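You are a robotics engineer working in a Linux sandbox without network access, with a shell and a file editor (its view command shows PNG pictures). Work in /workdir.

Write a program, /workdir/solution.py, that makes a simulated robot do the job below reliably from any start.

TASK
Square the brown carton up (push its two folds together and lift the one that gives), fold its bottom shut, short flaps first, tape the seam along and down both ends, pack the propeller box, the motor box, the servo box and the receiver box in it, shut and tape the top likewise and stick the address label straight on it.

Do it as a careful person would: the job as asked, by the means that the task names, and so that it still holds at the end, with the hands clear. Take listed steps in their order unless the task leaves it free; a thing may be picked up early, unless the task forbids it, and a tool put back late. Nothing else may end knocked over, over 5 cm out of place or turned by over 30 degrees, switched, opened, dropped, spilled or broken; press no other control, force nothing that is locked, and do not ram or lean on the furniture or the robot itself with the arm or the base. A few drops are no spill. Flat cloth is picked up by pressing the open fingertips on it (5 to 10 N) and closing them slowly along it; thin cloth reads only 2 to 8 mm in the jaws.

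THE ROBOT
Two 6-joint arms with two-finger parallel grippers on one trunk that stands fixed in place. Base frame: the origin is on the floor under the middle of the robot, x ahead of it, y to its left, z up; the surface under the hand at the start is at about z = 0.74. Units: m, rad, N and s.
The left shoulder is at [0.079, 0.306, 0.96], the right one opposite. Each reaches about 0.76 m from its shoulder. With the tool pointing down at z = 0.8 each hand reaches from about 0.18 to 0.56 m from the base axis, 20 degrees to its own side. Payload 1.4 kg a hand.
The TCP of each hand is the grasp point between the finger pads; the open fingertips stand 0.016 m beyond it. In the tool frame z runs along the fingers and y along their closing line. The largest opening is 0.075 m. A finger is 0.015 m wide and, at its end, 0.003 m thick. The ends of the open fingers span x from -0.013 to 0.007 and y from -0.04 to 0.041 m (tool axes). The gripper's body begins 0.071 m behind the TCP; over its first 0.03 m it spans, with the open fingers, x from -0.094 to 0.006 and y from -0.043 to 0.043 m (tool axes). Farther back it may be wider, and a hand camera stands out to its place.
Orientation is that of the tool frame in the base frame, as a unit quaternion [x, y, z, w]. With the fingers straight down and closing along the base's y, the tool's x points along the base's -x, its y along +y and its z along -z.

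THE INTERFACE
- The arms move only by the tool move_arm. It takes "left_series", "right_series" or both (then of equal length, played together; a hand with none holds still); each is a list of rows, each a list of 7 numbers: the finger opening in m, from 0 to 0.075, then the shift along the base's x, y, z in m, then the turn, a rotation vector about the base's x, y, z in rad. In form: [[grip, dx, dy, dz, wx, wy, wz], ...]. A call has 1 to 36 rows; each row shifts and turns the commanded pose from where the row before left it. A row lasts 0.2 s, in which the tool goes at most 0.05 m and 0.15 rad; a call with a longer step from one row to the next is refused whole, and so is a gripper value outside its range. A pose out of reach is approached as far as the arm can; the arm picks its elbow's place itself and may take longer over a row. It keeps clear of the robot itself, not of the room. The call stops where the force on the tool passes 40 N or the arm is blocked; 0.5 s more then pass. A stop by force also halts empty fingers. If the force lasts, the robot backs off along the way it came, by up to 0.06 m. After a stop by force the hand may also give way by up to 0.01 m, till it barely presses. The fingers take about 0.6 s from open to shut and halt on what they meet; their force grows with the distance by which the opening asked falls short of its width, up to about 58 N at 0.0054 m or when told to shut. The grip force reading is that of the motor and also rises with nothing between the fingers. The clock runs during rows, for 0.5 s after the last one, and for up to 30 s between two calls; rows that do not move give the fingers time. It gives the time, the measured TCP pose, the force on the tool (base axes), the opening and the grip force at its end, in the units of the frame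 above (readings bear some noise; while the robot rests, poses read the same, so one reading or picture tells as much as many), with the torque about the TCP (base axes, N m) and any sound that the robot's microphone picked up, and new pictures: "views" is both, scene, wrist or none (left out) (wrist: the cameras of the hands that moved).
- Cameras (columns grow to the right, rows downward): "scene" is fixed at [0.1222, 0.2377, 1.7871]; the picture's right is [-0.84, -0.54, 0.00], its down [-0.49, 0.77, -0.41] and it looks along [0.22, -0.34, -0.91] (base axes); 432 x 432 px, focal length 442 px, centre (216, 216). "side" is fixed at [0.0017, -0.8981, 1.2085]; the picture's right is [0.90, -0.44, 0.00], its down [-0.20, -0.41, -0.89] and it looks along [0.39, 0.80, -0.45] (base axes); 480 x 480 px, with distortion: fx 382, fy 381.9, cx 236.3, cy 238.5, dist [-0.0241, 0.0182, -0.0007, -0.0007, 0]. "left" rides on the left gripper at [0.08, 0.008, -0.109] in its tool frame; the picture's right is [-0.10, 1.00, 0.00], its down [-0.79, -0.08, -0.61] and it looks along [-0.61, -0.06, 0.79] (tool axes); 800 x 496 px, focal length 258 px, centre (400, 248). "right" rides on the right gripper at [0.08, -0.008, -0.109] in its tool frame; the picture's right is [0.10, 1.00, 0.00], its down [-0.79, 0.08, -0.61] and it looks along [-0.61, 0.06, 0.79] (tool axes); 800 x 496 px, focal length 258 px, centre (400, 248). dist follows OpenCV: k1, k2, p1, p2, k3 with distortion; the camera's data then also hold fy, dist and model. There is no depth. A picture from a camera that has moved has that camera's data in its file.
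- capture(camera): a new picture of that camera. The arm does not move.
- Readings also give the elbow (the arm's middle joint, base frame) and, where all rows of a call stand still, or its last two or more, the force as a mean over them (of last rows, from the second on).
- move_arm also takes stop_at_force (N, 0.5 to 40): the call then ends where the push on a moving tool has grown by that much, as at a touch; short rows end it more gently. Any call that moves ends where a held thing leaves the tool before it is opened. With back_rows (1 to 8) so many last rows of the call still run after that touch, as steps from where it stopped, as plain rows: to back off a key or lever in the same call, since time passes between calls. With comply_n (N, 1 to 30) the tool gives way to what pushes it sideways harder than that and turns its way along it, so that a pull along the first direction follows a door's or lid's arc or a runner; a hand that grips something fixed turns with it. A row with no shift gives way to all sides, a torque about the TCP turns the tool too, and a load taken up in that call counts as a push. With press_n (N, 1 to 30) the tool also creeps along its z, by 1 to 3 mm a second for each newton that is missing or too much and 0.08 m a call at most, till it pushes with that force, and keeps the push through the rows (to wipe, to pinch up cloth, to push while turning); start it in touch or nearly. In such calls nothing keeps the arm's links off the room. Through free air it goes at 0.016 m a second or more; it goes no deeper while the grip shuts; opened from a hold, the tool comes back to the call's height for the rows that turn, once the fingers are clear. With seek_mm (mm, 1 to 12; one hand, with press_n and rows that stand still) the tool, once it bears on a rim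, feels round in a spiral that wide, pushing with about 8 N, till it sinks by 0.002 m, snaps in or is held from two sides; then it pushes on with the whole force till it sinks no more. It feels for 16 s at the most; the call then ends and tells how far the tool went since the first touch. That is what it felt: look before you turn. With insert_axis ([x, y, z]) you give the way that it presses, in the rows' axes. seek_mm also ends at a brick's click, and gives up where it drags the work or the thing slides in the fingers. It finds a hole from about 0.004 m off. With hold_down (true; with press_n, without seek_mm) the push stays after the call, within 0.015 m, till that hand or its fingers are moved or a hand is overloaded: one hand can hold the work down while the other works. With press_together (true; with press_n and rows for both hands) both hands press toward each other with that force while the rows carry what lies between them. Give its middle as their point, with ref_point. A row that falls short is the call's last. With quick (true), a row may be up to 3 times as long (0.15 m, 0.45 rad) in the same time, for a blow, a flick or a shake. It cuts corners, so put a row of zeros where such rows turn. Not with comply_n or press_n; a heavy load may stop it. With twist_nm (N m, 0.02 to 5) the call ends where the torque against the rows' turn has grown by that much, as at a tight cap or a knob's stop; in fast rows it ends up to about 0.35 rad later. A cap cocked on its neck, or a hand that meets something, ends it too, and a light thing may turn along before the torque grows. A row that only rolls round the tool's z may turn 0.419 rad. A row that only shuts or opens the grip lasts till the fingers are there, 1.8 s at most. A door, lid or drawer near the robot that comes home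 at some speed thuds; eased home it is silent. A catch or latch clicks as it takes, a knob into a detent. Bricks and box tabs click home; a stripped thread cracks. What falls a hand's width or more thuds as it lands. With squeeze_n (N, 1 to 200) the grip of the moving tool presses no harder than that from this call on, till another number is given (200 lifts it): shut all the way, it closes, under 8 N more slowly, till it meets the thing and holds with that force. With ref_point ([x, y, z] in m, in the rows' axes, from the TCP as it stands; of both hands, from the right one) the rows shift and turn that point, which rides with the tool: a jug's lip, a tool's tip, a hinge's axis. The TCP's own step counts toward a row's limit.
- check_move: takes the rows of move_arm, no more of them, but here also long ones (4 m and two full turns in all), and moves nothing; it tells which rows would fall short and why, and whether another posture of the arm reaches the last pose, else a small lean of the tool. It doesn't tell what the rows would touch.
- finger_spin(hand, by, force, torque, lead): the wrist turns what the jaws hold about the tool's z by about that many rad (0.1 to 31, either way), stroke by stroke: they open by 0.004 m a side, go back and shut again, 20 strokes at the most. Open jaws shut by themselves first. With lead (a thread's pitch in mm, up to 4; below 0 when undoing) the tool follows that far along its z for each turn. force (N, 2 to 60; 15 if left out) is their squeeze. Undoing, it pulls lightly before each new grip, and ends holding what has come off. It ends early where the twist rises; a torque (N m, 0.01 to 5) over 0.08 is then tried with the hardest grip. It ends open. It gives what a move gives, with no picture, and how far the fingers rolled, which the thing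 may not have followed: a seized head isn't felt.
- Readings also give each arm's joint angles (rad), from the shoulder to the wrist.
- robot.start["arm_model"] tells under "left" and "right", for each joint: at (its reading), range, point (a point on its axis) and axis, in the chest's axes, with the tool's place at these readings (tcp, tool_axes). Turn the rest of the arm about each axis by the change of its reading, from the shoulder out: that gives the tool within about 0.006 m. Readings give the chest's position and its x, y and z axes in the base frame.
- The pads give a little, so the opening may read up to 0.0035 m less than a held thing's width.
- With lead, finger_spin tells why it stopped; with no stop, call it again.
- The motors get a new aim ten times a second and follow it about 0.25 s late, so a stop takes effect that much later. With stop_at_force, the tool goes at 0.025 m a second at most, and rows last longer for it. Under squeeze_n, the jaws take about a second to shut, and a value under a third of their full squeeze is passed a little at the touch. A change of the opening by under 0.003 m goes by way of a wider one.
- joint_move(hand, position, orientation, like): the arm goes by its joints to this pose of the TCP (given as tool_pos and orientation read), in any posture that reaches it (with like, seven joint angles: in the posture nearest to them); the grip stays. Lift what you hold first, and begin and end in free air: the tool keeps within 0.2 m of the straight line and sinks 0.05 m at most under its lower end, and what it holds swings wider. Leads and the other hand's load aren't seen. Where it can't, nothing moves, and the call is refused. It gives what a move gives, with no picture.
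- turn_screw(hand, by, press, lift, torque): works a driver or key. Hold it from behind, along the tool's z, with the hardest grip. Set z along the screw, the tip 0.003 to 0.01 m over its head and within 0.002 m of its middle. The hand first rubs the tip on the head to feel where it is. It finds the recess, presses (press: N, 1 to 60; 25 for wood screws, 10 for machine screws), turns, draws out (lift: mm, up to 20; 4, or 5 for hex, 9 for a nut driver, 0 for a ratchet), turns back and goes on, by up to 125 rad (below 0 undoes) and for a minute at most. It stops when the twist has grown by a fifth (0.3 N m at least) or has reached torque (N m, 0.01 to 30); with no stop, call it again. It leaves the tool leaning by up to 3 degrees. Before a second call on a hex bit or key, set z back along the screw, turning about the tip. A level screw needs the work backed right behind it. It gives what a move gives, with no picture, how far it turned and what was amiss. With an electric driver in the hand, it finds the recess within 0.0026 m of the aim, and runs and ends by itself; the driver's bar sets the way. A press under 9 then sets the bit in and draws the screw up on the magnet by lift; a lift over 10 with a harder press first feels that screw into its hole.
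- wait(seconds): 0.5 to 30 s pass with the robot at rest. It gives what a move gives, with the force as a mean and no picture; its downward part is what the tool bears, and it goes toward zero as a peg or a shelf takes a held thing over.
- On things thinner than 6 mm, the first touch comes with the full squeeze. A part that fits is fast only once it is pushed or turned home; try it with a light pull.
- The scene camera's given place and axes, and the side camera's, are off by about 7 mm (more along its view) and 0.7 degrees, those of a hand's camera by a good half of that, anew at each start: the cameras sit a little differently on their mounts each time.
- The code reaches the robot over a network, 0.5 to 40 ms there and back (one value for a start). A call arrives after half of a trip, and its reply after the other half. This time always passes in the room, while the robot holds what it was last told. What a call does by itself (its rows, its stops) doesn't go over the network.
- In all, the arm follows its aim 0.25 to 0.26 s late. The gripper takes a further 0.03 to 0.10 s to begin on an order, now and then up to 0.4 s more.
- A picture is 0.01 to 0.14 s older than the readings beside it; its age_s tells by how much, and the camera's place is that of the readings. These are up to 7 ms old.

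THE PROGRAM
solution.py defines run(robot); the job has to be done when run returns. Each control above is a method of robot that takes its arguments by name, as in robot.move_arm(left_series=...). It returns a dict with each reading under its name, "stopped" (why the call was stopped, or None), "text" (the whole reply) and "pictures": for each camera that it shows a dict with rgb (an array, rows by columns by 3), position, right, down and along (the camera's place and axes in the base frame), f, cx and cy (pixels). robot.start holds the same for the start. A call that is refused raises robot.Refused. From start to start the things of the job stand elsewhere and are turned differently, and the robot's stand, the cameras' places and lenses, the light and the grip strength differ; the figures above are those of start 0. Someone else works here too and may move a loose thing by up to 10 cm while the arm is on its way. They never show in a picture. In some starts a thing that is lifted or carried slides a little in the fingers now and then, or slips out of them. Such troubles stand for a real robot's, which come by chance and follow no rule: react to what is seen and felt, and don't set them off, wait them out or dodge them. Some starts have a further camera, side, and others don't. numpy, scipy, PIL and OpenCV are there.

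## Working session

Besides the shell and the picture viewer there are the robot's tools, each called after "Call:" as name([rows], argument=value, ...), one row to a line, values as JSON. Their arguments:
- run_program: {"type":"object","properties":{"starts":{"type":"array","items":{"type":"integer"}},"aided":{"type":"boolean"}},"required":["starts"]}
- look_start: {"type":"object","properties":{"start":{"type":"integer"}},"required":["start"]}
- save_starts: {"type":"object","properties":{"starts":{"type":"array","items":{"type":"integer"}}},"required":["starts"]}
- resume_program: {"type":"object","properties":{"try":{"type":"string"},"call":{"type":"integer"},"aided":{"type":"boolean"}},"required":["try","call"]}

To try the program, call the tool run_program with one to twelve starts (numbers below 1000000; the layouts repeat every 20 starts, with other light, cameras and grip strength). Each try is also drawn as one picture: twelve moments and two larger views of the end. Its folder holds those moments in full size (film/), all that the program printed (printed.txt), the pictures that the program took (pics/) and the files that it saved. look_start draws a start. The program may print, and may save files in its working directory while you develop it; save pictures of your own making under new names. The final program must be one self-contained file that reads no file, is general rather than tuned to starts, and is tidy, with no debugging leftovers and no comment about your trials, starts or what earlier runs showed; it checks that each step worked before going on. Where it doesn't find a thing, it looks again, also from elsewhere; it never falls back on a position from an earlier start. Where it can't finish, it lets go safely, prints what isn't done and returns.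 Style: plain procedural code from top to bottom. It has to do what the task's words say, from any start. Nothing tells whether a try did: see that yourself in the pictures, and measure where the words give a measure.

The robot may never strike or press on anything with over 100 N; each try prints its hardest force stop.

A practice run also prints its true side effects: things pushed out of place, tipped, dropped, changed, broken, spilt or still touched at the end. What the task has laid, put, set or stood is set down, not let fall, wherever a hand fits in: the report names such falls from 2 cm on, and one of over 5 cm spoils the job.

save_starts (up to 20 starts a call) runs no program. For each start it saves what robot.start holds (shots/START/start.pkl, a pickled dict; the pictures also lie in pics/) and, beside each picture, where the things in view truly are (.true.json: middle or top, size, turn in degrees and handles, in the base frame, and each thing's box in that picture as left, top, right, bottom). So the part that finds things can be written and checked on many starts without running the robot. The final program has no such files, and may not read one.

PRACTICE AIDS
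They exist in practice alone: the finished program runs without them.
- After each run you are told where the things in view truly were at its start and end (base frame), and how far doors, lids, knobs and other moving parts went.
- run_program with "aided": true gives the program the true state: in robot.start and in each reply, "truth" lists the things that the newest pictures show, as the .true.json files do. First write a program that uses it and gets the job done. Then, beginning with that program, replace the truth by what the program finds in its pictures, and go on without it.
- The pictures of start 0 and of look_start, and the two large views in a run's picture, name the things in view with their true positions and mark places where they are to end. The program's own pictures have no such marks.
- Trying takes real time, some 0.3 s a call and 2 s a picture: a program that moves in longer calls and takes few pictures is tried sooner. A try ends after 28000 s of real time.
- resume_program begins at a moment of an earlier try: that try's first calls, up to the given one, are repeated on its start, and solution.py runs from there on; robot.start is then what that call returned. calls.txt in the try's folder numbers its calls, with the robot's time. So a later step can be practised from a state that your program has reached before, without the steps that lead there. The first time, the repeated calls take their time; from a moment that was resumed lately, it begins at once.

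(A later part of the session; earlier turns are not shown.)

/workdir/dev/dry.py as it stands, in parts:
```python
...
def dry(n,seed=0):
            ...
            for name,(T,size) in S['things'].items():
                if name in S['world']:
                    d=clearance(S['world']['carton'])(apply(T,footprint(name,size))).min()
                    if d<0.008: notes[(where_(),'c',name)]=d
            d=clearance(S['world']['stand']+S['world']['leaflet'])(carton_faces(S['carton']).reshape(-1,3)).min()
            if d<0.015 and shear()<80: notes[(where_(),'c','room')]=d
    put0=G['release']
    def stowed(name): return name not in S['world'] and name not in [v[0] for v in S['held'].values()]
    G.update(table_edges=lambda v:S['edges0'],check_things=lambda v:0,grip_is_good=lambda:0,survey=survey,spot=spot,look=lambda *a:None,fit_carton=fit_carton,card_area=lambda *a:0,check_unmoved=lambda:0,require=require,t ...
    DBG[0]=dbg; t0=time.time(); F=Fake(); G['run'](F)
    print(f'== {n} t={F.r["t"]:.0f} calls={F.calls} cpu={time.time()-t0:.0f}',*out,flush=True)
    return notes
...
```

```bash
cd /workdir/dev; sed -i 's/grip_is_good=lambda:0/grip_is_good=lambda:1/' dry.py
```

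```text
(no output)
```

Call:
run_program(starts=[161,164,176,181,182,183,189,190,194,195,197,198], aided=true)

```text
start 161: the program ran to its end; ended at 1567 s after 920 calls; force stops 0; side effects: none; picture: runs/080_start161/film.png
truly, at the start (base frame, m): brown carton middle [0.351, 0.012, 0.742], turned -103.0 degrees; propeller box middle [0.527, -0.115, 0.757], turned -105.0 degrees; brown carton inside top [0.307, 0.021, 0.828], turned -103.0 degrees; motor box middle [0.291, 0.357, 0.76], turned -96.0 degrees; servo box middle [0.386, 0.182, 0.758], turned -29.0 degrees; receiver box middle [0.397, 0.271, 0.753], turned -80.0 degrees; address label middle [0.531, 0.243, 0.815], turned -103.0 degrees; brown carton front bottom flap middle [0.259, 0.032, 0.742], turned to 0.0 degrees (shut 90.0, open 0.0); brown carton left bottom flap middle [0.271, 0.066, 0.749], turned to 0.0 degrees (shut 90.0, open 0.0); brown carton left wall middle [0.359, 0.046, 0.749], turned to 2.0 degrees (shut 90.0, open 0.0); brown carton back bottom flap middle [0.222, -0.134, 0.752], turned to 0.0 degrees (shut 90.0, open 0.0); brown carton back wall middle [0.314, -0.154, 0.752], turned to 178.0 degrees (shut 90.0, open 0.0); brown carton front top flap middle [0.443, -0.009, 0.742], turned to 0.0 degrees (shut 90.0, open 0.0); brown carton left top flap middle [0.446, 0.026, 0.749], turned to 0.0 degrees (shut 90.0, open 0.0); brown carton back top flap middle [0.405, -0.175, 0.752], turned to 0.0 degrees (shut 90.0, open 0.0); label feeder middle [0.557, 0.237, 0.777], turned -103.0 degrees
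truly, at the end (base frame, m): brown carton middle [0.483, -0.117, 0.792], turned -64.0 degrees; address label middle [0.531, 0.243, 0.815], turned -103.0 degrees; red tape gun middle [0.314, -0.487, 0.769], turned 10.0 degrees; brown carton right top flap middle [0.439, -0.23, 0.839], turned to 90.0 degrees (shut 90.0, open 0.0); brown carton right wall middle [0.459, -0.268, 0.792], turned to 87.7 degrees (shut 90.0, open 0.0); washing basket middle [0.394, -0.752, 0.775], turned 167.0 degrees; brown carton back wall middle [0.329, -0.199, 0.792], turned to 92.3 degrees (shut 90.0, open 0.0); brown carton back top flap middle [0.368, -0.18, 0.843], turned to 90.1 degrees (shut 90.0, open 0.0); folded t-shirt middle [0.013, -0.727, 0.769], turned 169.0 degrees; label feeder middle [0.557, 0.237, 0.777], turned -103.0 degrees; folded t-shirt middle [0.022, -0.732, 0.749], turned 166.0 degrees; brown carton front top flap middle [0.444, -0.136, 0.843], turned to 90.3 degrees (shut 90.0, open 0.0)
truly, parts that move: brown carton front bottom flap turns from 90 (shut) to 0 (open) degrees: 0 at the start, -1.5 to 90.3 on the way, 90 at the end; brown carton left bottom flap turns from 90 (shut) to 0 (open) degrees: 0 at the start, -20.6 to 147.3 on the way, 89.8 at the end; brown carton left wall turns from 90 (shut) to 0 (open) degrees: 2 at the start, 2 to 135 on the way, 87.7 at the end; brown carton back bottom flap turns from 90 (shut) to 0 (open) degrees: 0 at the start, -0.5 to 90.3 on the way, 90 at the end; brown carton back wall turns from 90 (shut) to 0 (open) degrees: 178 at the start, 45 to 178 on the way, 92.3 at the end; brown carton front top flap turns from 90 (shut) to 0 (open) degrees: 0 at the start, -1.5 to 90.3 on the way, 90.3 at the end; brown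 carton left top flap turns from 90 (shut) to 0 (open) degrees: 0 at the start, 0 to 91.3 on the way, 90 at the end; brown carton back top flap turns from 90 (shut) to 0 (open) degrees: 0 at the start, -0.3 to 90.3 on the way, 90.1 at the end
call 744 trouble: no whole strip covers the seam and both ends @ tape
call 850 trouble: the label has moved @ peel<stick_label
call 879 trouble: the label has moved @ peel<stick_label
call 908 trouble: the label has moved @ peel<stick_label
NOT DONE 11 stick the label on
end: call 920 t 1566.5 wall 1794 mid 0.406 -0.158 0.052 yaw -64 tilt 90 BT=90 FT=90 LT=90 RT=90

start 164: the program ran to its end; ended at 1629 s after 940 calls; force stops 0; side effects: none; picture: runs/080_start164/film.png
truly, at the start (base frame, m): brown carton middle [0.309, -0.138, 0.742], turned -98.0 degrees; propeller box middle [0.517, -0.166, 0.757], turned -112.0 degrees; brown carton inside top [0.265, -0.132, 0.828], turned -98.0 degrees; motor box middle [0.308, 0.058, 0.76], turned -105.0 degrees; servo box middle [0.384, 0.044, 0.758], turned -103.0 degrees; receiver box middle [0.338, 0.188, 0.753], turned -91.0 degrees; address label middle [0.549, 0.084, 0.815], turned -116.0 degrees; brown carton left wall middle [0.314, -0.103, 0.749], turned to 2.0 degrees (shut 90.0, open 0.0); brown carton front bottom flap middle [0.216, -0.125, 0.742], turned to 0.0 degrees (shut 90.0, open 0.0); brown carton left bottom flap middle [0.225, -0.091, 0.749], turned to 0.0 degrees (shut 90.0, open 0.0); brown carton back wall middle [0.286, -0.306, 0.752], turned to 178.0 degrees (shut 90.0, open 0.0); brown carton back bottom flap middle [0.193, -0.293, 0.752], turned to 0.0 degrees (shut 90.0, open 0.0); brown carton front top flap middle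 [0.402, -0.151, 0.742], turned to 0.0 degrees (shut 90.0, open 0.0); brown carton left top flap middle [0.403, -0.115, 0.749], turned to 0.0 degrees (shut 90.0, open 0.0); brown carton back top flap middle [0.379, -0.319, 0.752], turned to 0.0 degrees (shut 90.0, open 0.0); brown carton right wall middle [0.281, -0.341, 0.745], turned to 2.0 degrees (shut 90.0, open 0.0)
truly, at the end (base frame, m): brown carton middle [0.452, -0.135, 0.792], turned -66.0 degrees; address label middle [0.411, -0.152, 0.845], turned -156.0 degrees; red tape gun middle [0.382, -0.605, 0.769], turned 18.0 degrees; brown carton right top flap middle [0.404, -0.245, 0.839], turned to 89.9 degrees (shut 90.0, open 0.0); brown carton right wall middle [0.423, -0.284, 0.792], turned to 87.8 degrees (shut 90.0, open 0.0); brown carton back top flap middle [0.335, -0.194, 0.843], turned to 89.9 degrees (shut 90.0, open 0.0); brown carton back wall middle [0.296, -0.211, 0.792], turned to 92.2 degrees (shut 90.0, open 0.0); brown carton front top flap middle [0.412, -0.152, 0.843], turned to 90.2 degrees (shut 90.0, open 0.0); brown carton left top flap middle [0.343, -0.1, 0.839], turned to 89.9 degrees (shut 90.0, open 0.0)
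truly, parts that move: brown carton left wall turns from 90 (shut) to 0 (open) degrees: 2 at the start, 2 to 135 on the way, 87.8 at the end; brown carton front bottom flap turns from 90 (shut) to 0 (open) degrees: 0 at the start, -1.5 to 90.4 on the way, 90 at the end; brown carton left bottom flap turns from 90 (shut) to 0 (open) degrees: 0 at the start, -21.1 to 151.1 on the way, 89.8 at the end; brown carton back wall turns from 90 (shut) to 0 (open) degrees: 178 at the start, 45 to 178 on the way, 92.2 at the end; brown carton back bottom flap turns from 90 (shut) to 0 (open) degrees: 0 at the start, -0.9 to 90.3 on the way, 90 at the end; brown carton front top flap turns from 90 (shut) to 0 (open) degrees: 0 at the start, -2.2 to 90.3 on the way, 90.2 at the end; brown carton left top flap turns from 90 (shut) to 0 (open) degrees: 0 at the start, 0 to 93.1 on the way, 89.9 at the end; brown carton back top flap turns from 90 (shut) to 0 (open) degrees: 0 at the start, -1.2 to 90.3 on the way, 89.9 at the end
call 374 trouble: no whole strip covers the seam and both ends @ tape
call 755 trouble: stopped in row 22 (right hand): the held thing left the tool; the commanded pose is now th @ travel<tape_on<tape_seam
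end: call 940 t 1627.3 wall 1854 mid 0.374 -0.173 0.052 yaw -66 tilt 90 BT=90 FT=90 LT=90 LW=88 RT=90

start 176: the program ran to its end; ended at 1305 s after 725 calls; force stops 0; side effects: none; picture: runs/080_start176/film.png
truly, at the start (base frame, m): brown carton middle [0.261, -0.147, 0.742], turned -93.0 degrees; propeller box middle [0.445, -0.3, 0.757], turned -107.0 degrees; brown carton inside top [0.216, -0.145, 0.828], turned -93.0 degrees; motor box middle [0.278, 0.066, 0.76], turned -82.0 degrees; servo box middle [0.362, 0.098, 0.758], turned -107.0 degrees; receiver box middle [0.272, 0.171, 0.753], turned -18.0 degrees; address label middle [0.519, 0.094, 0.815], turned -107.0 degrees; brown carton back top flap middle [0.347, -0.321, 0.752], turned to 0.0 degrees (shut 90.0, open 0.0); brown carton back wall middle [0.253, -0.316, 0.752], turned to 178.0 degrees (shut 90.0, open 0.0); brown carton right top flap middle [0.342, -0.355, 0.745], turned to -0.0 degrees (shut 90.0, open 0.0); brown carton right wall middle [0.252, -0.352, 0.745], turned to 2.0 degrees (shut 90.0, open 0.0); brown carton front top flap middle [0.355, -0.151, 0.742], turned to 0.0 degrees (shut 90.0, open 0.0); brown carton left top flap middle [0.352, -0.116, 0.749], turned to 0.0 degrees (shut 90.0, open 0.0); brown carton back bottom flap middle [0.159, -0.312, 0.752], turned to 0.0 degrees (shut 90.0, open 0.0); brown carton left wall middle [0.262, -0.112, 0.749], turned to 2.0 degrees (shut 90.0, open 0.0); brown carton right bottom flap middle [0.162, -0.347, 0.745], turned to -0.0 degrees (shut 90.0, open 0.0)
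truly, at the end (base frame, m): brown carton middle [0.452, -0.137, 0.792], turned -65.0 degrees; address label middle [0.412, -0.156, 0.845], turned -154.0 degrees; red tape gun middle [0.317, -0.629, 0.769], turned -2.0 degrees; brown carton right top flap middle [0.407, -0.248, 0.839], turned to 89.9 degrees (shut 90.0, open 0.0); brown carton right wall middle [0.427, -0.287, 0.792], turned to 87.9 degrees (shut 90.0, open 0.0); brown carton back top flap middle [0.337, -0.198, 0.843], turned to 90.0 degrees (shut 90.0, open 0.0); brown carton back wall middle [0.298, -0.217, 0.792], turned to 92.1 degrees (shut 90.0, open 0.0); brown carton front top flap middle [0.413, -0.155, 0.843], turned to 90.2 degrees (shut 90.0, open 0.0); brown carton left top flap middle [0.343, -0.105, 0.839], turned to 89.9 degrees (shut 90.0, open 0.0); carton leaflet middle [0.647, -0.303, 0.873], turned -103.0 degrees
truly, parts that move: brown carton back top flap turns from 90 (shut) to 0 (open) degrees: 0 at the start, -0.7 to 90.3 on the way, 90 at the end; brown carton back wall turns from 90 (shut) to 0 (open) degrees: 178 at the start, 45 to 178 on the way, 92.1 at the end; brown carton right top flap turns from 90 (shut) to 0 (open) degrees: -0 at the start, -0 to 130.3 on the way, 89.9 at the end; brown carton right wall turns from 90 (shut) to 0 (open) degrees: 2 at the start, 2 to 135 on the way, 87.9 at the end; brown carton front top flap turns from 90 (shut) to 0 (open) degrees: 0 at the start, -1.5 to 90.3 on the way, 90.2 at the end; brown carton left top flap turns from 90 (shut) to 0 (open) degrees: 0 at the start, 0 to 95.7 on the way, 89.9 at the end; brown carton back bottom flap turns from 90 (shut) to 0 (open) degrees: 0 at the start, -0.7 to 90.3 on the way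, 90 at the end; brown carton left wall turns from 90 (shut) to 0 (open) degrees: 2 at the start, 2 to 135 on the way, 87.9 at the end
end: call 725 t 1303.3 wall 1559 mid 0.375 -0.177 0.052 yaw -65 tilt 90 BT=90 FT=90 LT=90 LW=88 RT=90

start 181: the program ran to its end; ended at 1455 s after 854 calls; force stops 0; side effects: none; picture: runs/080_start181/film.png
truly, at the start (base frame, m): brown carton middle [0.351, 0.012, 0.742], turned -103.0 degrees; propeller box middle [0.527, -0.115, 0.757], turned -105.0 degrees; brown carton inside top [0.307, 0.021, 0.828], turned -103.0 degrees; motor box middle [0.291, 0.357, 0.76], turned -96.0 degrees; servo box middle [0.386, 0.182, 0.758], turned -29.0 degrees; receiver box middle [0.397, 0.271, 0.753], turned -80.0 degrees; address label middle [0.531, 0.243, 0.815], turned -103.0 degrees; brown carton front bottom flap middle [0.259, 0.032, 0.742], turned to 0.0 degrees (shut 90.0, open 0.0); brown carton left bottom flap middle [0.271, 0.066, 0.749], turned to 0.0 degrees (shut 90.0, open 0.0); brown carton left wall middle [0.359, 0.046, 0.749], turned to 2.0 degrees (shut 90.0, open 0.0); brown carton back bottom flap middle [0.222, -0.134, 0.752], turned to 0.0 degrees (shut 90.0, open 0.0); brown carton back wall middle [0.314, -0.154, 0.752], turned to 178.0 degrees (shut 90.0, open 0.0); brown carton front top flap middle [0.443, -0.009, 0.742], turned to 0.0 degrees (shut 90.0, open 0.0); brown carton left top flap middle [0.446, 0.026, 0.749], turned to 0.0 degrees (shut 90.0, open 0.0); brown carton back top flap middle [0.405, -0.175, 0.752], turned to 0.0 degrees (shut 90.0, open 0.0); label feeder middle [0.557, 0.237, 0.777], turned -103.0 degrees
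truly, at the end (base frame, m): brown carton middle [0.474, -0.105, 0.792], turned -64.0 degrees; address label middle [0.436, -0.125, 0.845], turned -153.0 degrees; red tape gun middle [0.369, -0.407, 0.769], turned 30.0 degrees; washing basket middle [0.389, -0.763, 0.775], turned 169.0 degrees; brown carton right top flap middle [0.431, -0.217, 0.839], turned to 90.0 degrees (shut 90.0, open 0.0); brown carton right wall middle [0.451, -0.255, 0.792], turned to 88.0 degrees (shut 90.0, open 0.0); brown carton back wall middle [0.321, -0.187, 0.792], turned to 92.0 degrees (shut 90.0, open 0.0); brown carton back top flap middle [0.359, -0.168, 0.843], turned to 89.9 degrees (shut 90.0, open 0.0); folded t-shirt middle [0.013, -0.727, 0.769], turned 169.0 degrees; folded t-shirt middle [0.022, -0.732, 0.749], turned 166.0 degrees; label feeder middle [0.557, 0.237, 0.777], turned -103.0 degrees; brown carton back bottom flap middle [0.359, -0.168, 0.742], turned to 90.0 degrees (shut 90.0, open 0.0); brown carton front top flap middle [0.435, -0.124, 0.843], turned to 90.2 degrees (shut 90.0, open 0.0)
truly, parts that move: brown carton front bottom flap turns from 90 (shut) to 0 (open) degrees: 0 at the start, -1.5 to 90.4 on the way, 90 at the end; brown carton left bottom flap turns from 90 (shut) to 0 (open) degrees: 0 at the start, -21 to 152.6 on the way, 89.7 at the end; brown carton left wall turns from 90 (shut) to 0 (open) degrees: 2 at the start, 2 to 135 on the way, 88 at the end; brown carton back bottom flap turns from 90 (shut) to 0 (open) degrees: 0 at the start, -1.2 to 90.3 on the way, 90 at the end; brown carton back wall turns from 90 (shut) to 0 (open) degrees: 178 at the start, 45 to 178 on the way, 92 at the end; brown carton front top flap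 turns from 90 (shut) to 0 (open) degrees: 0 at the start, -1.3 to 90.3 on the way, 90.2 at the end; brown carton left top flap turns from 90 (shut) to 0 (open) degrees: 0 at the start, 0 to 96.8 on the way, 89.9 at the end; brown carton back top flap turns from 90 (shut) to 0 (open) degrees: 0 at the start, 0 to 90.3 on the way, 89.9 at the end
end: call 854 t 1453.2 wall 1655 mid 0.397 -0.146 0.052 yaw -64 tilt 90 BB=90 BT=90 FB=90 FT=90 LT=90 LW=88 RT=90

start 182: the program ran to its end; ended at 1160 s after 665 calls; force stops 0; side effects: none; picture: runs/080_start182/film.png
truly, at the start (base frame, m): brown carton middle [0.401, -0.038, 0.742], turned -103.0 degrees; propeller box middle [0.577, -0.165, 0.757], turned -105.0 degrees; brown carton inside top [0.357, -0.029, 0.828], turned -103.0 degrees; motor box middle [0.305, 0.18, 0.76], turned 82.0 degrees; servo box middle [0.456, 0.267, 0.758], turned -66.0 degrees; receiver box middle [0.465, 0.155, 0.753], turned 115.0 degrees; address label middle [0.581, 0.193, 0.815], turned -103.0 degrees; brown carton back bottom flap middle [0.272, -0.184, 0.752], turned to 0.0 degrees (shut 90.0, open 0.0); brown carton front bottom flap middle [0.309, -0.018, 0.742], turned to 0.0 degrees (shut 90.0, open 0.0); brown carton back wall middle [0.364, -0.204, 0.752], turned to 178.0 degrees (shut 90.0, open 0.0); brown carton left bottom flap middle [0.321, 0.016, 0.749], turned to 0.0 degrees (shut 90.0, open 0.0); brown carton left wall middle [0.409, -0.004, 0.749], turned to 2.0 degrees (shut 90.0, open 0.0); brown carton back top flap middle [0.455, -0.225, 0.752], turned to 0.0 degrees (shut 90.0, open 0.0); brown carton front top flap middle [0.493, -0.059, 0.742], turned to 0.0 degrees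 (shut 90.0, open 0.0); brown carton left top flap middle [0.496, -0.024, 0.749], turned to 0.0 degrees (shut 90.0, open 0.0); red tape gun middle [0.34, -0.461, 0.769], turned -3.0 degrees
truly, at the end (base frame, m): brown carton middle [0.466, -0.081, 0.792], turned -63.0 degrees; propeller box middle [0.424, -0.094, 0.764], turned -65.0 degrees; servo box middle [0.368, -0.128, 0.803], turned -57.0 degrees; receiver box middle [0.421, -0.098, 0.794], turned -62.0 degrees; address label middle [0.581, 0.193, 0.815], turned -103.0 degrees; red tape gun middle [0.355, -0.462, 0.769], turned 19.0 degrees; brown carton back top flap middle [0.315, -0.166, 0.886], turned to 0.8 degrees (shut 90.0, open 0.0); brown carton right top flap middle [0.425, -0.195, 0.848], turned to 78.8 degrees (shut 90.0, open 0.0); brown carton right wall middle [0.446, -0.232, 0.792], turned to 87.9 degrees (shut 90.0, open 0.0); brown carton back wall middle [0.314, -0.166, 0.792], turned to 92.1 degrees (shut 90.0, open 0.0); folded t-shirt middle [0.063, -0.777, 0.769], turned 169.0 degrees; folded t-shirt middle [0.072, -0.782, 0.749], turned 166.0 degrees; brown carton right bottom flap middle [0.425, -0.194, 0.745], turned to 89.7 degrees (shut 90.0, open 0.0); washing basket middle [0.444, -0.802, 0.775], turned 167.0 degrees; brown carton back bottom flap middle [0.353, -0.146, 0.742], turned to 90.0 degrees (shut 90.0, open 0.0)
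truly, parts that move: brown carton back bottom flap turns from 90 (shut) to 0 (open) degrees: 0 at the start, 0 to 90.3 on the way, 90 at the end; brown carton front bottom flap turns from 90 (shut) to 0 (open) degrees: 0 at the start, 0 to 90.3 on the way, 90 at the end; brown carton back wall turns from 90 (shut) to 0 (open) degrees: 178 at the start, 45 to 178 on the way, 92.1 at the end; brown carton left bottom flap turns from 90 (shut) to 0 (open) degrees: 0 at the start, -21.6 to 149.8 on the way, 89.8 at the end; brown carton left wall turns from 90 (shut) to 0 (open) degrees: 2 at the start, 2 to 135 on the way, 87.9 at the end; brown carton back top flap turns from 90 (shut) to 0 (open) degrees: 0 at the start, 0 to 2.4 on the way, 0.8 at the end; brown carton front top flap turns from 90 (shut) to 0 (open) degrees: 0 at the start, -1.3 to 1.6 on the way, -1.2 at the end; brown carton left top flap turns from 90 (shut) to 0 (open) degrees: 0 at the start, 0 to 97.6 on the way, 58 at the end
call 579 trouble: a short flap still stands up @ short_flaps
call 616 trouble: a short flap still stands up @ short_flaps
call 653 trouble: a short flap still stands up @ short_flaps
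NOT DONE 8 fold the top's short flaps
end: call 665 t 1159.7 wall 1348 mid 0.390 -0.123 0.052 yaw -63 tilt 90 BB=90 RB=90 RT=79

start 183: the program ran to its end; ended at 1393 s after 790 calls; force stops 0; side effects: none; picture: runs/080_start183/film.png
truly, at the start (base frame, m): brown carton middle [0.467, -0.09, 0.742], turned -109.0 degrees; propeller box middle [0.627, -0.215, 0.757], turned -105.0 degrees; brown carton inside top [0.424, -0.076, 0.828], turned -109.0 degrees; motor box middle [0.373, 0.153, 0.76], turned 88.0 degrees; servo box middle [0.468, 0.234, 0.758], turned -178.0 degrees; receiver box middle [0.479, 0.101, 0.753], turned 39.0 degrees; address label middle [0.668, 0.096, 0.815], turned -81.0 degrees; brown carton back bottom flap middle [0.323, -0.221, 0.752], turned to 0.0 degrees (shut 90.0, open 0.0); brown carton front bottom flap middle [0.378, -0.06, 0.742], turned to 0.0 degrees (shut 90.0, open 0.0); brown carton right bottom flap middle [0.315, -0.255, 0.745], turned to -0.0 degrees (shut 90.0, open 0.0); brown carton left bottom flap middle [0.393, -0.028, 0.749], turned to 0.0 degrees (shut 90.0, open 0.0); brown carton back wall middle [0.412, -0.251, 0.752], turned to 178.0 degrees (shut 90.0, open 0.0); brown carton right wall middle [0.4, -0.285, 0.745], turned to 2.0 degrees (shut 90.0, open 0.0); brown carton left wall middle [0.478, -0.057, 0.749], turned to 2.0 degrees (shut 90.0, open 0.0); brown carton back top flap middle [0.5, -0.282, 0.752], turned to 0.0 degrees (shut 90.0, open 0.0); brown carton front top flap middle [0.555, -0.121, 0.742], turned to 0.0 degrees (shut 90.0, open 0.0)
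truly, at the end (base frame, m): brown carton middle [0.467, -0.122, 0.792], turned -63.0 degrees; address label middle [0.423, -0.141, 0.845], turned -154.0 degrees; red tape gun middle [0.412, -0.477, 0.769], turned 30.0 degrees; brown carton right top flap middle [0.426, -0.235, 0.839], turned to 90.0 degrees (shut 90.0, open 0.0); brown carton right wall middle [0.447, -0.273, 0.792], turned to 88.1 degrees (shut 90.0, open 0.0); brown carton back wall middle [0.315, -0.206, 0.792], turned to 91.9 degrees (shut 90.0, open 0.0); brown carton back top flap middle [0.354, -0.187, 0.843], turned to 89.9 degrees (shut 90.0, open 0.0); folded t-shirt middle [0.113, -0.827, 0.769], turned 169.0 degrees; brown carton front top flap middle [0.429, -0.142, 0.843], turned to 90.3 degrees (shut 90.0, open 0.0); folded t-shirt middle [0.122, -0.832, 0.749], turned 166.0 degrees; brown carton left top flap middle [0.356, -0.094, 0.839], turned to 90.0 degrees (shut 90.0, open 0.0)
truly, parts that move: brown carton back bottom flap turns from 90 (shut) to 0 (open) degrees: 0 at the start, 0 to 90.3 on the way, 90 at the end; brown carton front bottom flap turns from 90 (shut) to 0 (open) degrees: 0 at the start, -0.8 to 90.4 on the way, 90 at the end; brown carton right bottom flap turns from 90 (shut) to 0 (open) degrees: -0 at the start, -1.1 to 148.8 on the way, 89.8 at the end; brown carton left bottom flap turns from 90 (shut) to 0 (open) degrees: 0 at the start, -21.1 to 154.6 on the way, 89.8 at the end; brown carton back wall turns from 90 (shut) to 0 (open) degrees: 178 at the start, 45 to 178 on the way, 91.9 at the end; brown carton right wall turns from 90 (shut) to 0 (open) degrees: 2 at the start, 2 to 135 on the way, 88.1 at the end; brown carton left wall turns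 from 90 (shut) to 0 (open) degrees: 2 at the start, 2 to 135 on the way, 88.1 at the end; brown carton back top flap turns from 90 (shut) to 0 (open) degrees: 0 at the start, -1.6 to 90.3 on the way, 89.9 at the end
end: call 790 t 1391.7 wall 1578 mid 0.391 -0.164 0.052 yaw -63 tilt 90 BT=90 FT=90 LT=90 LW=88 RT=90

start 189: the program ran to its end; ended at 1315 s after 731 calls; force stops 0; side effects: none; picture: runs/080_start189/film.png
truly, at the start (base frame, m): brown carton middle [0.351, -0.138, 0.742], turned -103.0 degrees; propeller box middle [0.527, -0.265, 0.757], turned -105.0 degrees; brown carton inside top [0.307, -0.129, 0.828], turned -103.0 degrees; motor box middle [0.307, 0.159, 0.76], turned -92.0 degrees; servo box middle [0.42, 0.175, 0.758], turned 164.0 degrees; receiver box middle [0.417, 0.083, 0.753], turned -35.0 degrees; address label middle [0.531, 0.093, 0.815], turned -103.0 degrees; brown carton front bottom flap middle [0.259, -0.118, 0.742], turned to 0.0 degrees (shut 90.0, open 0.0); brown carton left bottom flap middle [0.271, -0.084, 0.749], turned to 0.0 degrees (shut 90.0, open 0.0); brown carton left wall middle [0.359, -0.104, 0.749], turned to 2.0 degrees (shut 90.0, open 0.0); brown carton back wall middle [0.314, -0.304, 0.752], turned to 178.0 degrees (shut 90.0, open 0.0); brown carton back bottom flap middle [0.222, -0.284, 0.752], turned to 0.0 degrees (shut 90.0, open 0.0); brown carton left top flap middle [0.446, -0.124, 0.749], turned to 0.0 degrees (shut 90.0, open 0.0); brown carton front top flap middle [0.443, -0.159, 0.742], turned to 0.0 degrees (shut 90.0, open 0.0); brown carton back top flap middle [0.405, -0.325, 0.752], turned to 0.0 degrees (shut 90.0, open 0.0); label feeder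 middle [0.557, 0.087, 0.777], turned -103.0 degrees
truly, at the end (base frame, m): brown carton middle [0.482, -0.12, 0.792], turned -65.0 degrees; address label middle [0.441, -0.138, 0.845], turned -155.0 degrees; red tape gun middle [0.267, -0.546, 0.769], turned 1.0 degrees; brown carton right top flap middle [0.436, -0.232, 0.839], turned to 89.9 degrees (shut 90.0, open 0.0); brown carton right wall middle [0.456, -0.27, 0.792], turned to 87.7 degrees (shut 90.0, open 0.0); brown carton back wall middle [0.327, -0.199, 0.792], turned to 92.3 degrees (shut 90.0, open 0.0); brown carton back top flap middle [0.366, -0.181, 0.843], turned to 89.8 degrees (shut 90.0, open 0.0); brown carton front top flap middle [0.443, -0.138, 0.843], turned to 90.2 degrees (shut 90.0, open 0.0); brown carton left top flap middle [0.373, -0.087, 0.839], turned to 89.9 degrees (shut 90.0, open 0.0)
truly, parts that move: brown carton front bottom flap turns from 90 (shut) to 0 (open) degrees: 0 at the start, 0 to 90.3 on the way, 90 at the end; brown carton left bottom flap turns from 90 (shut) to 0 (open) degrees: 0 at the start, -21.1 to 149.2 on the way, 89.8 at the end; brown carton left wall turns from 90 (shut) to 0 (open) degrees: 2 at the start, 2 to 135 on the way, 87.7 at the end; brown carton back wall turns from 90 (shut) to 0 (open) degrees: 178 at the start, 45 to 178 on the way, 92.3 at the end; brown carton back bottom flap turns from 90 (shut) to 0 (open) degrees: 0 at the start, 0 to 90.3 on the way, 90 at the end; brown carton left top flap turns from 90 (shut) to 0 (open) degrees: 0 at the start, 0 to 94 on the way, 89.9 at the end; brown carton front top flap turns from 90 (shut) to 0 (open) degrees: 0 at the start, -1.3 to 90.3 on the way, 90.2 at the end; brown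 carton back top flap turns from 90 (shut) to 0 (open) degrees: 0 at the start, -0.7 to 90.3 on the way, 89.8 at the end
end: call 731 t 1313.8 wall 1526 mid 0.404 -0.160 0.052 yaw -65 tilt 90 BT=90 FB=90 FT=90 LT=90 LW=88 RT=90

start 190: the program ran to its end; ended at 1622 s after 933 calls; force stops 1, the hardest at 40 N; side effects: none; picture: runs/080_start190/film.png
truly, at the start (base frame, m): brown carton middle [0.422, -0.099, 0.742], turned -108.0 degrees; propeller box middle [0.577, -0.215, 0.757], turned -105.0 degrees; brown carton inside top [0.38, -0.085, 0.828], turned -108.0 degrees; motor box middle [0.362, 0.115, 0.76], turned 8.0 degrees; servo box middle [0.414, 0.247, 0.758], turned 129.0 degrees; receiver box middle [0.487, 0.118, 0.753], turned 122.0 degrees; address label middle [0.629, 0.135, 0.815], turned -130.0 degrees; brown carton front bottom flap middle [0.333, -0.07, 0.742], turned to 0.0 degrees (shut 90.0, open 0.0); brown carton left bottom flap middle [0.348, -0.038, 0.749], turned to 0.0 degrees (shut 90.0, open 0.0); brown carton back bottom flap middle [0.279, -0.231, 0.752], turned to 0.0 degrees (shut 90.0, open 0.0); brown carton left wall middle [0.433, -0.066, 0.749], turned to 2.0 degrees (shut 90.0, open 0.0); brown carton back wall middle [0.368, -0.26, 0.752], turned to 178.0 degrees (shut 90.0, open 0.0); brown carton right bottom flap middle [0.272, -0.265, 0.745], turned to -0.0 degrees (shut 90.0, open 0.0); brown carton right wall middle [0.357, -0.294, 0.745], turned to 2.0 degrees (shut 90.0, open 0.0); brown carton front top flap middle [0.511, -0.129, 0.742], turned to 0.0 degrees (shut 90.0, open 0.0); brown carton left top flap middle [0.518, -0.094, 0.749], turned to 0.0 degrees (shut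 90.0, open 0.0)
truly, at the end (base frame, m): brown carton middle [0.487, -0.136, 0.792], turned -62.0 degrees; address label middle [0.45, -0.159, 0.845], turned -152.0 degrees; red tape gun middle [0.286, -0.476, 0.769], turned 31.0 degrees; brown carton right top flap middle [0.448, -0.25, 0.839], turned to 90.0 degrees (shut 90.0, open 0.0); brown carton back wall middle [0.337, -0.224, 0.792], turned to 92.2 degrees (shut 90.0, open 0.0); brown carton back top flap middle [0.375, -0.203, 0.843], turned to 89.9 degrees (shut 90.0, open 0.0); brown carton right wall middle [0.47, -0.287, 0.792], turned to 87.8 degrees (shut 90.0, open 0.0); brown carton front top flap middle [0.449, -0.156, 0.843], turned to 90.3 degrees (shut 90.0, open 0.0); brown carton left top flap middle [0.376, -0.11, 0.839], turned to 90.0 degrees (shut 90.0, open 0.0); folded t-shirt middle [0.063, -0.827, 0.769], turned 169.0 degrees; folded t-shirt middle [0.072, -0.832, 0.749], turned 166.0 degrees
truly, parts that move: brown carton front bottom flap turns from 90 (shut) to 0 (open) degrees: 0 at the start, -1.1 to 90.4 on the way, 90 at the end; brown carton left bottom flap turns from 90 (shut) to 0 (open) degrees: 0 at the start, -22.7 to 152.9 on the way, 89.8 at the end; brown carton back bottom flap turns from 90 (shut) to 0 (open) degrees: 0 at the start, 0 to 90.3 on the way, 90 at the end; brown carton left wall turns from 90 (shut) to 0 (open) degrees: 2 at the start, 2 to 135 on the way, 87.8 at the end; brown carton back wall turns from 90 (shut) to 0 (open) degrees: 178 at the start, 45 to 178 on the way, 92.2 at the end; brown carton right bottom flap turns from 90 (shut) to 0 (open) degrees: -0 at the start, -0.8 to 148 on the way, 89.8 at the end; brown carton right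 wall turns from 90 (shut) to 0 (open) degrees: 2 at the start, 2 to 135 on the way, 87.8 at the end; brown carton front top flap turns from 90 (shut) to 0 (open) degrees: 0 at the start, -1.5 to 90.3 on the way, 90.3 at the end
call 65 trouble: stopped in row 1 (right hand): the force on the tool passed its limit at 40 N (the reading @ take<move<make_room
call 295 trouble: stopped in row 16 (right hand): the held thing left the tool; the commanded pose is now th @ travel<tape_on<tape_seam
call 789 trouble: no whole strip covers the seam and both ends @ tape
end: call 933 t 1621.0 wall 1838 mid 0.412 -0.180 0.052 yaw -62 tilt 90 BT=90 FT=90 LT=90 LW=88 RT=90

start 194: the program ran to its end; ended at 1323 s after 728 calls; force stops 0; side effects: none; picture: runs/080_start194/film.png
truly, at the start (base frame, m): brown carton middle [0.37, -0.203, 0.742], turned -95.0 degrees; propeller box middle [0.527, -0.315, 0.757], turned -105.0 degrees; brown carton inside top [0.326, -0.199, 0.828], turned -95.0 degrees; motor box middle [0.33, -0.006, 0.76], turned -89.0 degrees; servo box middle [0.29, 0.128, 0.758], turned 58.0 degrees; receiver box middle [0.44, 0.072, 0.753], turned -52.0 degrees; address label middle [0.594, -0.021, 0.815], turned -99.0 degrees; brown carton back bottom flap middle [0.261, -0.364, 0.752], turned to 0.0 degrees (shut 90.0, open 0.0); brown carton back wall middle [0.355, -0.373, 0.752], turned to 178.0 degrees (shut 90.0, open 0.0); brown carton front bottom flap middle [0.277, -0.195, 0.742], turned to 0.0 degrees (shut 90.0, open 0.0); brown carton left bottom flap middle [0.284, -0.16, 0.749], turned to 0.0 degrees (shut 90.0, open 0.0); brown carton right bottom flap middle [0.262, -0.399, 0.745], turned to -0.0 degrees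 (shut 90.0, open 0.0); brown carton left wall middle [0.374, -0.168, 0.749], turned to 2.0 degrees (shut 90.0, open 0.0); brown carton right wall middle [0.351, -0.408, 0.745], turned to 2.0 degrees (shut 90.0, open 0.0); brown carton back top flap middle [0.448, -0.381, 0.752], turned to 0.0 degrees (shut 90.0, open 0.0); brown carton front top flap middle [0.464, -0.212, 0.742], turned to 0.0 degrees (shut 90.0, open 0.0)
truly, at the end (base frame, m): brown carton middle [0.474, -0.139, 0.792], turned -64.0 degrees; address label middle [0.435, -0.163, 0.845], turned -154.0 degrees; red tape gun middle [0.252, -0.66, 0.769], turned -9.0 degrees; brown carton right top flap middle [0.43, -0.251, 0.839], turned to 89.9 degrees (shut 90.0, open 0.0); brown carton right wall middle [0.45, -0.289, 0.792], turned to 87.8 degrees (shut 90.0, open 0.0); brown carton back wall middle [0.321, -0.221, 0.792], turned to 92.2 degrees (shut 90.0, open 0.0); brown carton back top flap middle [0.359, -0.202, 0.843], turned to 90.0 degrees (shut 90.0, open 0.0); brown carton front top flap middle [0.435, -0.158, 0.843], turned to 90.2 degrees (shut 90.0, open 0.0); brown carton left top flap middle [0.364, -0.108, 0.839], turned to 89.9 degrees (shut 90.0, open 0.0)
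truly, parts that move: brown carton back bottom flap turns from 90 (shut) to 0 (open) degrees: 0 at the start, -1.5 to 90.3 on the way, 90 at the end; brown carton back wall turns from 90 (shut) to 0 (open) degrees: 178 at the start, 45 to 178 on the way, 92.2 at the end; brown carton front bottom flap turns from 90 (shut) to 0 (open) degrees: 0 at the start, -1.5 to 90.4 on the way, 90 at the end; brown carton left bottom flap turns from 90 (shut) to 0 (open) degrees: 0 at the start, -21.1 to 153.3 on the way, 89.8 at the end; brown carton right bottom flap turns from 90 (shut) to 0 (open) degrees: -0 at the start, -0.9 to 147.6 on the way, 89.7 at the end; brown carton left wall turns from 90 (shut) to 0 (open) degrees: 2 at the start, 2 to 135 on the way, 87.8 at the end; brown carton right wall turns from 90 (shut) to 0 (open) degrees: 2 at the start, 2 to 135 on the way, 87.8 at the end; brown carton back top flap turns from 90 (shut) to 0 (open) degrees: 0 at the start, -0.4 to 90.3 on the way, 90 at the end
end: call 728 t 1320.7 wall 1547 mid 0.397 -0.180 0.052 yaw -64 tilt 90 BT=90 FT=90 LT=90 LW=88 RT=90

start 195: the program ran to its end; ended at 1644 s after 883 calls; force stops 0; side effects: none; picture: runs/080_start195/film.png
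truly, at the start (base frame, m): brown carton middle [0.367, 0.035, 0.742], turned -93.0 degrees; propeller box middle [0.571, -0.143, 0.757], turned -106.0 degrees; brown carton inside top [0.323, 0.037, 0.828], turned -93.0 degrees; motor box middle [0.554, 0.313, 0.76], turned -174.0 degrees; servo box middle [0.447, 0.278, 0.758], turned -99.0 degrees; receiver box middle [0.319, 0.244, 0.753], turned 156.0 degrees; address label middle [0.647, 0.23, 0.815], turned -95.0 degrees; brown carton back bottom flap middle [0.266, -0.13, 0.752], turned to 0.0 degrees (shut 90.0, open 0.0); brown carton front bottom flap middle [0.273, 0.039, 0.742], turned to 0.0 degrees (shut 90.0, open 0.0); brown carton back wall middle [0.359, -0.135, 0.752], turned to 178.0 degrees (shut 90.0, open 0.0); brown carton left bottom flap middle [0.279, 0.074, 0.749], turned to 0.0 degrees (shut 90.0, open 0.0); brown carton right bottom flap middle [0.268, -0.166, 0.745], turned to -0.0 degrees (shut 90.0, open 0.0); brown carton left wall middle [0.369, 0.07, 0.749], turned to 2.0 degrees (shut 90.0, open 0.0); brown carton right wall middle [0.358, -0.17, 0.745], turned to 2.0 degrees (shut 90.0, open 0.0); brown carton back top flap middle [0.453, -0.139, 0.752], turned to 0.0 degrees (shut 90.0, open 0.0); brown carton front top flap middle [0.461, 0.031, 0.742], turned to 0.0 degrees (shut 90.0, open 0.0)
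truly, at the end (base frame, m): brown carton middle [0.482, -0.102, 0.792], turned -60.0 degrees; address label middle [0.443, -0.124, 0.845], turned -150.0 degrees; red tape gun middle [0.464, -0.392, 0.769], turned 39.0 degrees; folded t-shirt middle [0.063, -0.727, 0.769], turned 169.0 degrees; brown carton right top flap middle [0.446, -0.213, 0.839], turned to 90.0 degrees (shut 90.0, open 0.0); folded t-shirt middle [0.072, -0.732, 0.749], turned 166.0 degrees; brown carton right wall middle [0.467, -0.25, 0.792], turned to 90.2 degrees (shut 90.0, open 0.0); brown carton back wall middle [0.331, -0.187, 0.792], turned to 89.8 degrees (shut 90.0, open 0.0); brown carton back top flap middle [0.368, -0.166, 0.843], turned to 89.9 degrees (shut 90.0, open 0.0); washing basket middle [0.444, -0.752, 0.775], turned 167.0 degrees; brown carton back bottom flap middle [0.368, -0.166, 0.742], turned to 90.0 degrees (shut 90.0, open 0.0); brown carton front top flap middle [0.444, -0.123, 0.843], turned to 90.3 degrees (shut 90.0, open 0.0)
truly, parts that move: brown carton back bottom flap turns from 90 (shut) to 0 (open) degrees: 0 at the start, 0 to 90.4 on the way, 90 at the end; brown carton front bottom flap turns from 90 (shut) to 0 (open) degrees: 0 at the start, -1.5 to 90.4 on the way, 90 at the end; brown carton back wall turns from 90 (shut) to 0 (open) degrees: 178 at the start, 45 to 178 on the way, 89.8 at the end; brown carton left bottom flap turns from 90 (shut) to 0 (open) degrees: 0 at the start, -21.2 to 151.4 on the way, 89.8 at the end; brown carton right bottom flap turns from 90 (shut) to 0 (open) degrees: -0 at the start, -1.3 to 147.8 on the way, 89.8 at the end; brown carton left wall turns from 90 (shut) to 0 (open) degrees: 2 at the start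, 2 to 135 on the way, 90.2 at the end; brown carton right wall turns from 90 (shut) to 0 (open) degrees: 2 at the start, 2 to 135 on the way, 90.2 at the end; brown carton back top flap turns from 90 (shut) to 0 (open) degrees: 0 at the start, -1.6 to 90.3 on the way, 89.9 at the end
call 305 trouble: no whole strip covers the seam and both ends @ tape
end: call 883 t 1642.8 wall 1849 mid 0.406 -0.144 0.052 yaw -60 tilt 90 BT=90 FT=90 LT=90 LW=90 RT=90

start 197: the program ran to its end; ended at 1402 s after 717 calls; force stops 0; side effects: none; picture: runs/080_start197/film.png
truly, at the start (base frame, m): brown carton middle [0.401, -0.138, 0.742], turned -103.0 degrees; propeller box middle [0.577, -0.265, 0.757], turned -105.0 degrees; brown carton inside top [0.357, -0.129, 0.828], turned -103.0 degrees; motor box middle [0.481, 0.195, 0.76], turned -136.0 degrees; servo box middle [0.335, 0.225, 0.758], turned 80.0 degrees; receiver box middle [0.393, 0.063, 0.753], turned -6.0 degrees; address label middle [0.581, 0.093, 0.815], turned -103.0 degrees; brown carton front bottom flap middle [0.309, -0.118, 0.742], turned to 0.0 degrees (shut 90.0, open 0.0); brown carton left bottom flap middle [0.321, -0.084, 0.749], turned to 0.0 degrees (shut 90.0, open 0.0); brown carton back bottom flap middle [0.272, -0.284, 0.752], turned to 0.0 degrees (shut 90.0, open 0.0); brown carton left wall middle [0.409, -0.104, 0.749], turned to 2.0 degrees (shut 90.0, open 0.0); brown carton back wall middle [0.364, -0.304, 0.752], turned to 178.0 degrees (shut 90.0, open 0.0); brown carton right bottom flap middle [0.268, -0.319, 0.745], turned to -0.0 degrees (shut 90.0, open 0.0); brown carton right wall middle [0.356, -0.339, 0.745], turned to 2.0 degrees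 (shut 90.0, open 0.0); brown carton front top flap middle [0.493, -0.159, 0.742], turned to 0.0 degrees (shut 90.0, open 0.0); brown carton left top flap middle [0.496, -0.124, 0.749], turned to 0.0 degrees (shut 90.0, open 0.0)
truly, at the end (base frame, m): brown carton middle [0.473, -0.128, 0.792], turned -65.0 degrees; address label middle [0.434, -0.144, 0.845], turned -155.0 degrees; red tape gun middle [0.293, -0.603, 0.769], turned -2.0 degrees; brown carton right top flap middle [0.428, -0.24, 0.839], turned to 90.0 degrees (shut 90.0, open 0.0); brown carton right wall middle [0.448, -0.278, 0.792], turned to 87.8 degrees (shut 90.0, open 0.0); brown carton back top flap middle [0.357, -0.189, 0.843], turned to 89.8 degrees (shut 90.0, open 0.0); brown carton back wall middle [0.318, -0.208, 0.792], turned to 92.2 degrees (shut 90.0, open 0.0); brown carton front top flap middle [0.434, -0.146, 0.843], turned to 90.2 degrees (shut 90.0, open 0.0); brown carton left top flap middle [0.363, -0.096, 0.839], turned to 90.0 degrees (shut 90.0, open 0.0)
truly, parts that move: brown carton front bottom flap turns from 90 (shut) to 0 (open) degrees: 0 at the start, -1.5 to 90.3 on the way, 90 at the end; brown carton left bottom flap turns from 90 (shut) to 0 (open) degrees: 0 at the start, -21.6 to 150.3 on the way, 89.7 at the end; brown carton back bottom flap turns from 90 (shut) to 0 (open) degrees: 0 at the start, -0.1 to 90.3 on the way, 90 at the end; brown carton left wall turns from 90 (shut) to 0 (open) degrees: 2 at the start, 2 to 135 on the way, 87.8 at the end; brown carton back wall turns from 90 (shut) to 0 (open) degrees: 178 at the start, 45 to 178 on the way, 92.2 at the end; brown carton right bottom flap turns from 90 (shut) to 0 (open) degrees: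 -0 at the start, -1.5 to 148.8 on the way, 89.8 at the end; brown carton right wall turns from 90 (shut) to 0 (open) degrees: 2 at the start, 2 to 135 on the way, 87.8 at the end; brown carton front top flap turns from 90 (shut) to 0 (open) degrees: 0 at the start, -1.5 to 90.3 on the way, 90.2 at the end
end: call 717 t 1400.7 wall 1765 mid 0.395 -0.168 0.052 yaw -65 tilt 90 BT=90 FT=90 LT=90 LW=88 RT=90

start 198: the program ran to its end; ended at 1340 s after 780 calls; force stops 0; side effects: none; picture: runs/080_start198/film.png
truly, at the start (base frame, m): brown carton middle [0.31, -0.116, 0.742], turned -85.0 degrees; propeller box middle [0.51, -0.138, 0.757], turned -84.0 degrees; brown carton inside top [0.265, -0.12, 0.828], turned -85.0 degrees; motor box middle [0.274, 0.072, 0.76], turned 132.0 degrees; servo box middle [0.419, 0.217, 0.758], turned -99.0 degrees; receiver box middle [0.382, 0.086, 0.753], turned -18.0 degrees; address label middle [0.535, 0.111, 0.815], turned -130.0 degrees; brown carton left wall middle [0.306, -0.081, 0.749], turned to 2.0 degrees (shut 90.0, open 0.0); brown carton left top flap middle [0.396, -0.073, 0.749], turned to 0.0 degrees (shut 90.0, open 0.0); brown carton front bottom flap middle [0.216, -0.125, 0.742], turned to 0.0 degrees (shut 90.0, open 0.0); brown carton left bottom flap middle [0.217, -0.089, 0.749], turned to 0.0 degrees (shut 90.0, open 0.0); brown carton back wall middle [0.325, -0.286, 0.752], turned to 178.0 degrees (shut 90.0, open 0.0); brown carton back bottom flap middle [0.231, -0.294, 0.752], turned to 0.0 degrees (shut 90.0, open 0.0); brown carton front top flap middle [0.403, -0.108, 0.742], turned to 0.0 degrees (shut 90.0, open 0.0); label feeder middle [0.554, 0.094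, 0.777], turned -130.0 degrees; brown carton back top flap middle [0.418, -0.277, 0.752], turned to 0.0 degrees (shut 90.0, open 0.0)
truly, at the end (base frame, m): brown carton middle [0.47, -0.14, 0.792], turned -63.0 degrees; address label middle [0.43, -0.163, 0.845], turned -154.0 degrees; red tape gun middle [0.298, -0.571, 0.769], turned -2.0 degrees; brown carton right top flap middle [0.429, -0.253, 0.839], turned to 90.0 degrees (shut 90.0, open 0.0); brown carton right wall middle [0.45, -0.291, 0.792], turned to 87.8 degrees (shut 90.0, open 0.0); brown carton back wall middle [0.319, -0.225, 0.792], turned to 92.2 degrees (shut 90.0, open 0.0); brown carton back top flap middle [0.357, -0.205, 0.843], turned to 90.0 degrees (shut 90.0, open 0.0); brown carton front top flap middle [0.432, -0.16, 0.843], turned to 90.2 degrees (shut 90.0, open 0.0); brown carton left top flap middle [0.36, -0.112, 0.839], turned to 90.0 degrees (shut 90.0, open 0.0); washing basket middle [0.394, -0.852, 0.775], turned 167.0 degrees
truly, parts that move: brown carton left wall turns from 90 (shut) to 0 (open) degrees: 2 at the start, 2 to 135 on the way, 87.8 at the end; brown carton left top flap turns from 90 (shut) to 0 (open) degrees: 0 at the start, 0 to 94.1 on the way, 90 at the end; brown carton front bottom flap turns from 90 (shut) to 0 (open) degrees: 0 at the start, -1.5 to 90.3 on the way, 90 at the end; brown carton left bottom flap turns from 90 (shut) to 0 (open) degrees: 0 at the start, -21 to 151 on the way, 89.8 at the end; brown carton back wall turns from 90 (shut) to 0 (open) degrees: 178 at the start, 45 to 178 on the way, 92.2 at the end; brown carton back bottom flap turns from 90 (shut) to 0 (open) degrees: 0 at the start, -1.5 to 90.3 on the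 way, 90 at the end; brown carton front top flap turns from 90 (shut) to 0 (open) degrees: 0 at the start, -1.5 to 90.3 on the way, 90.2 at the end; brown carton back top flap turns from 90 (shut) to 0 (open) degrees: 0 at the start, -2.2 to 90.3 on the way, 90 at the end
end: call 780 t 1338.8 wall 1534 mid 0.394 -0.182 0.052 yaw -63 tilt 90 BT=90 FT=90 LT=90 LW=88 RT=90
```

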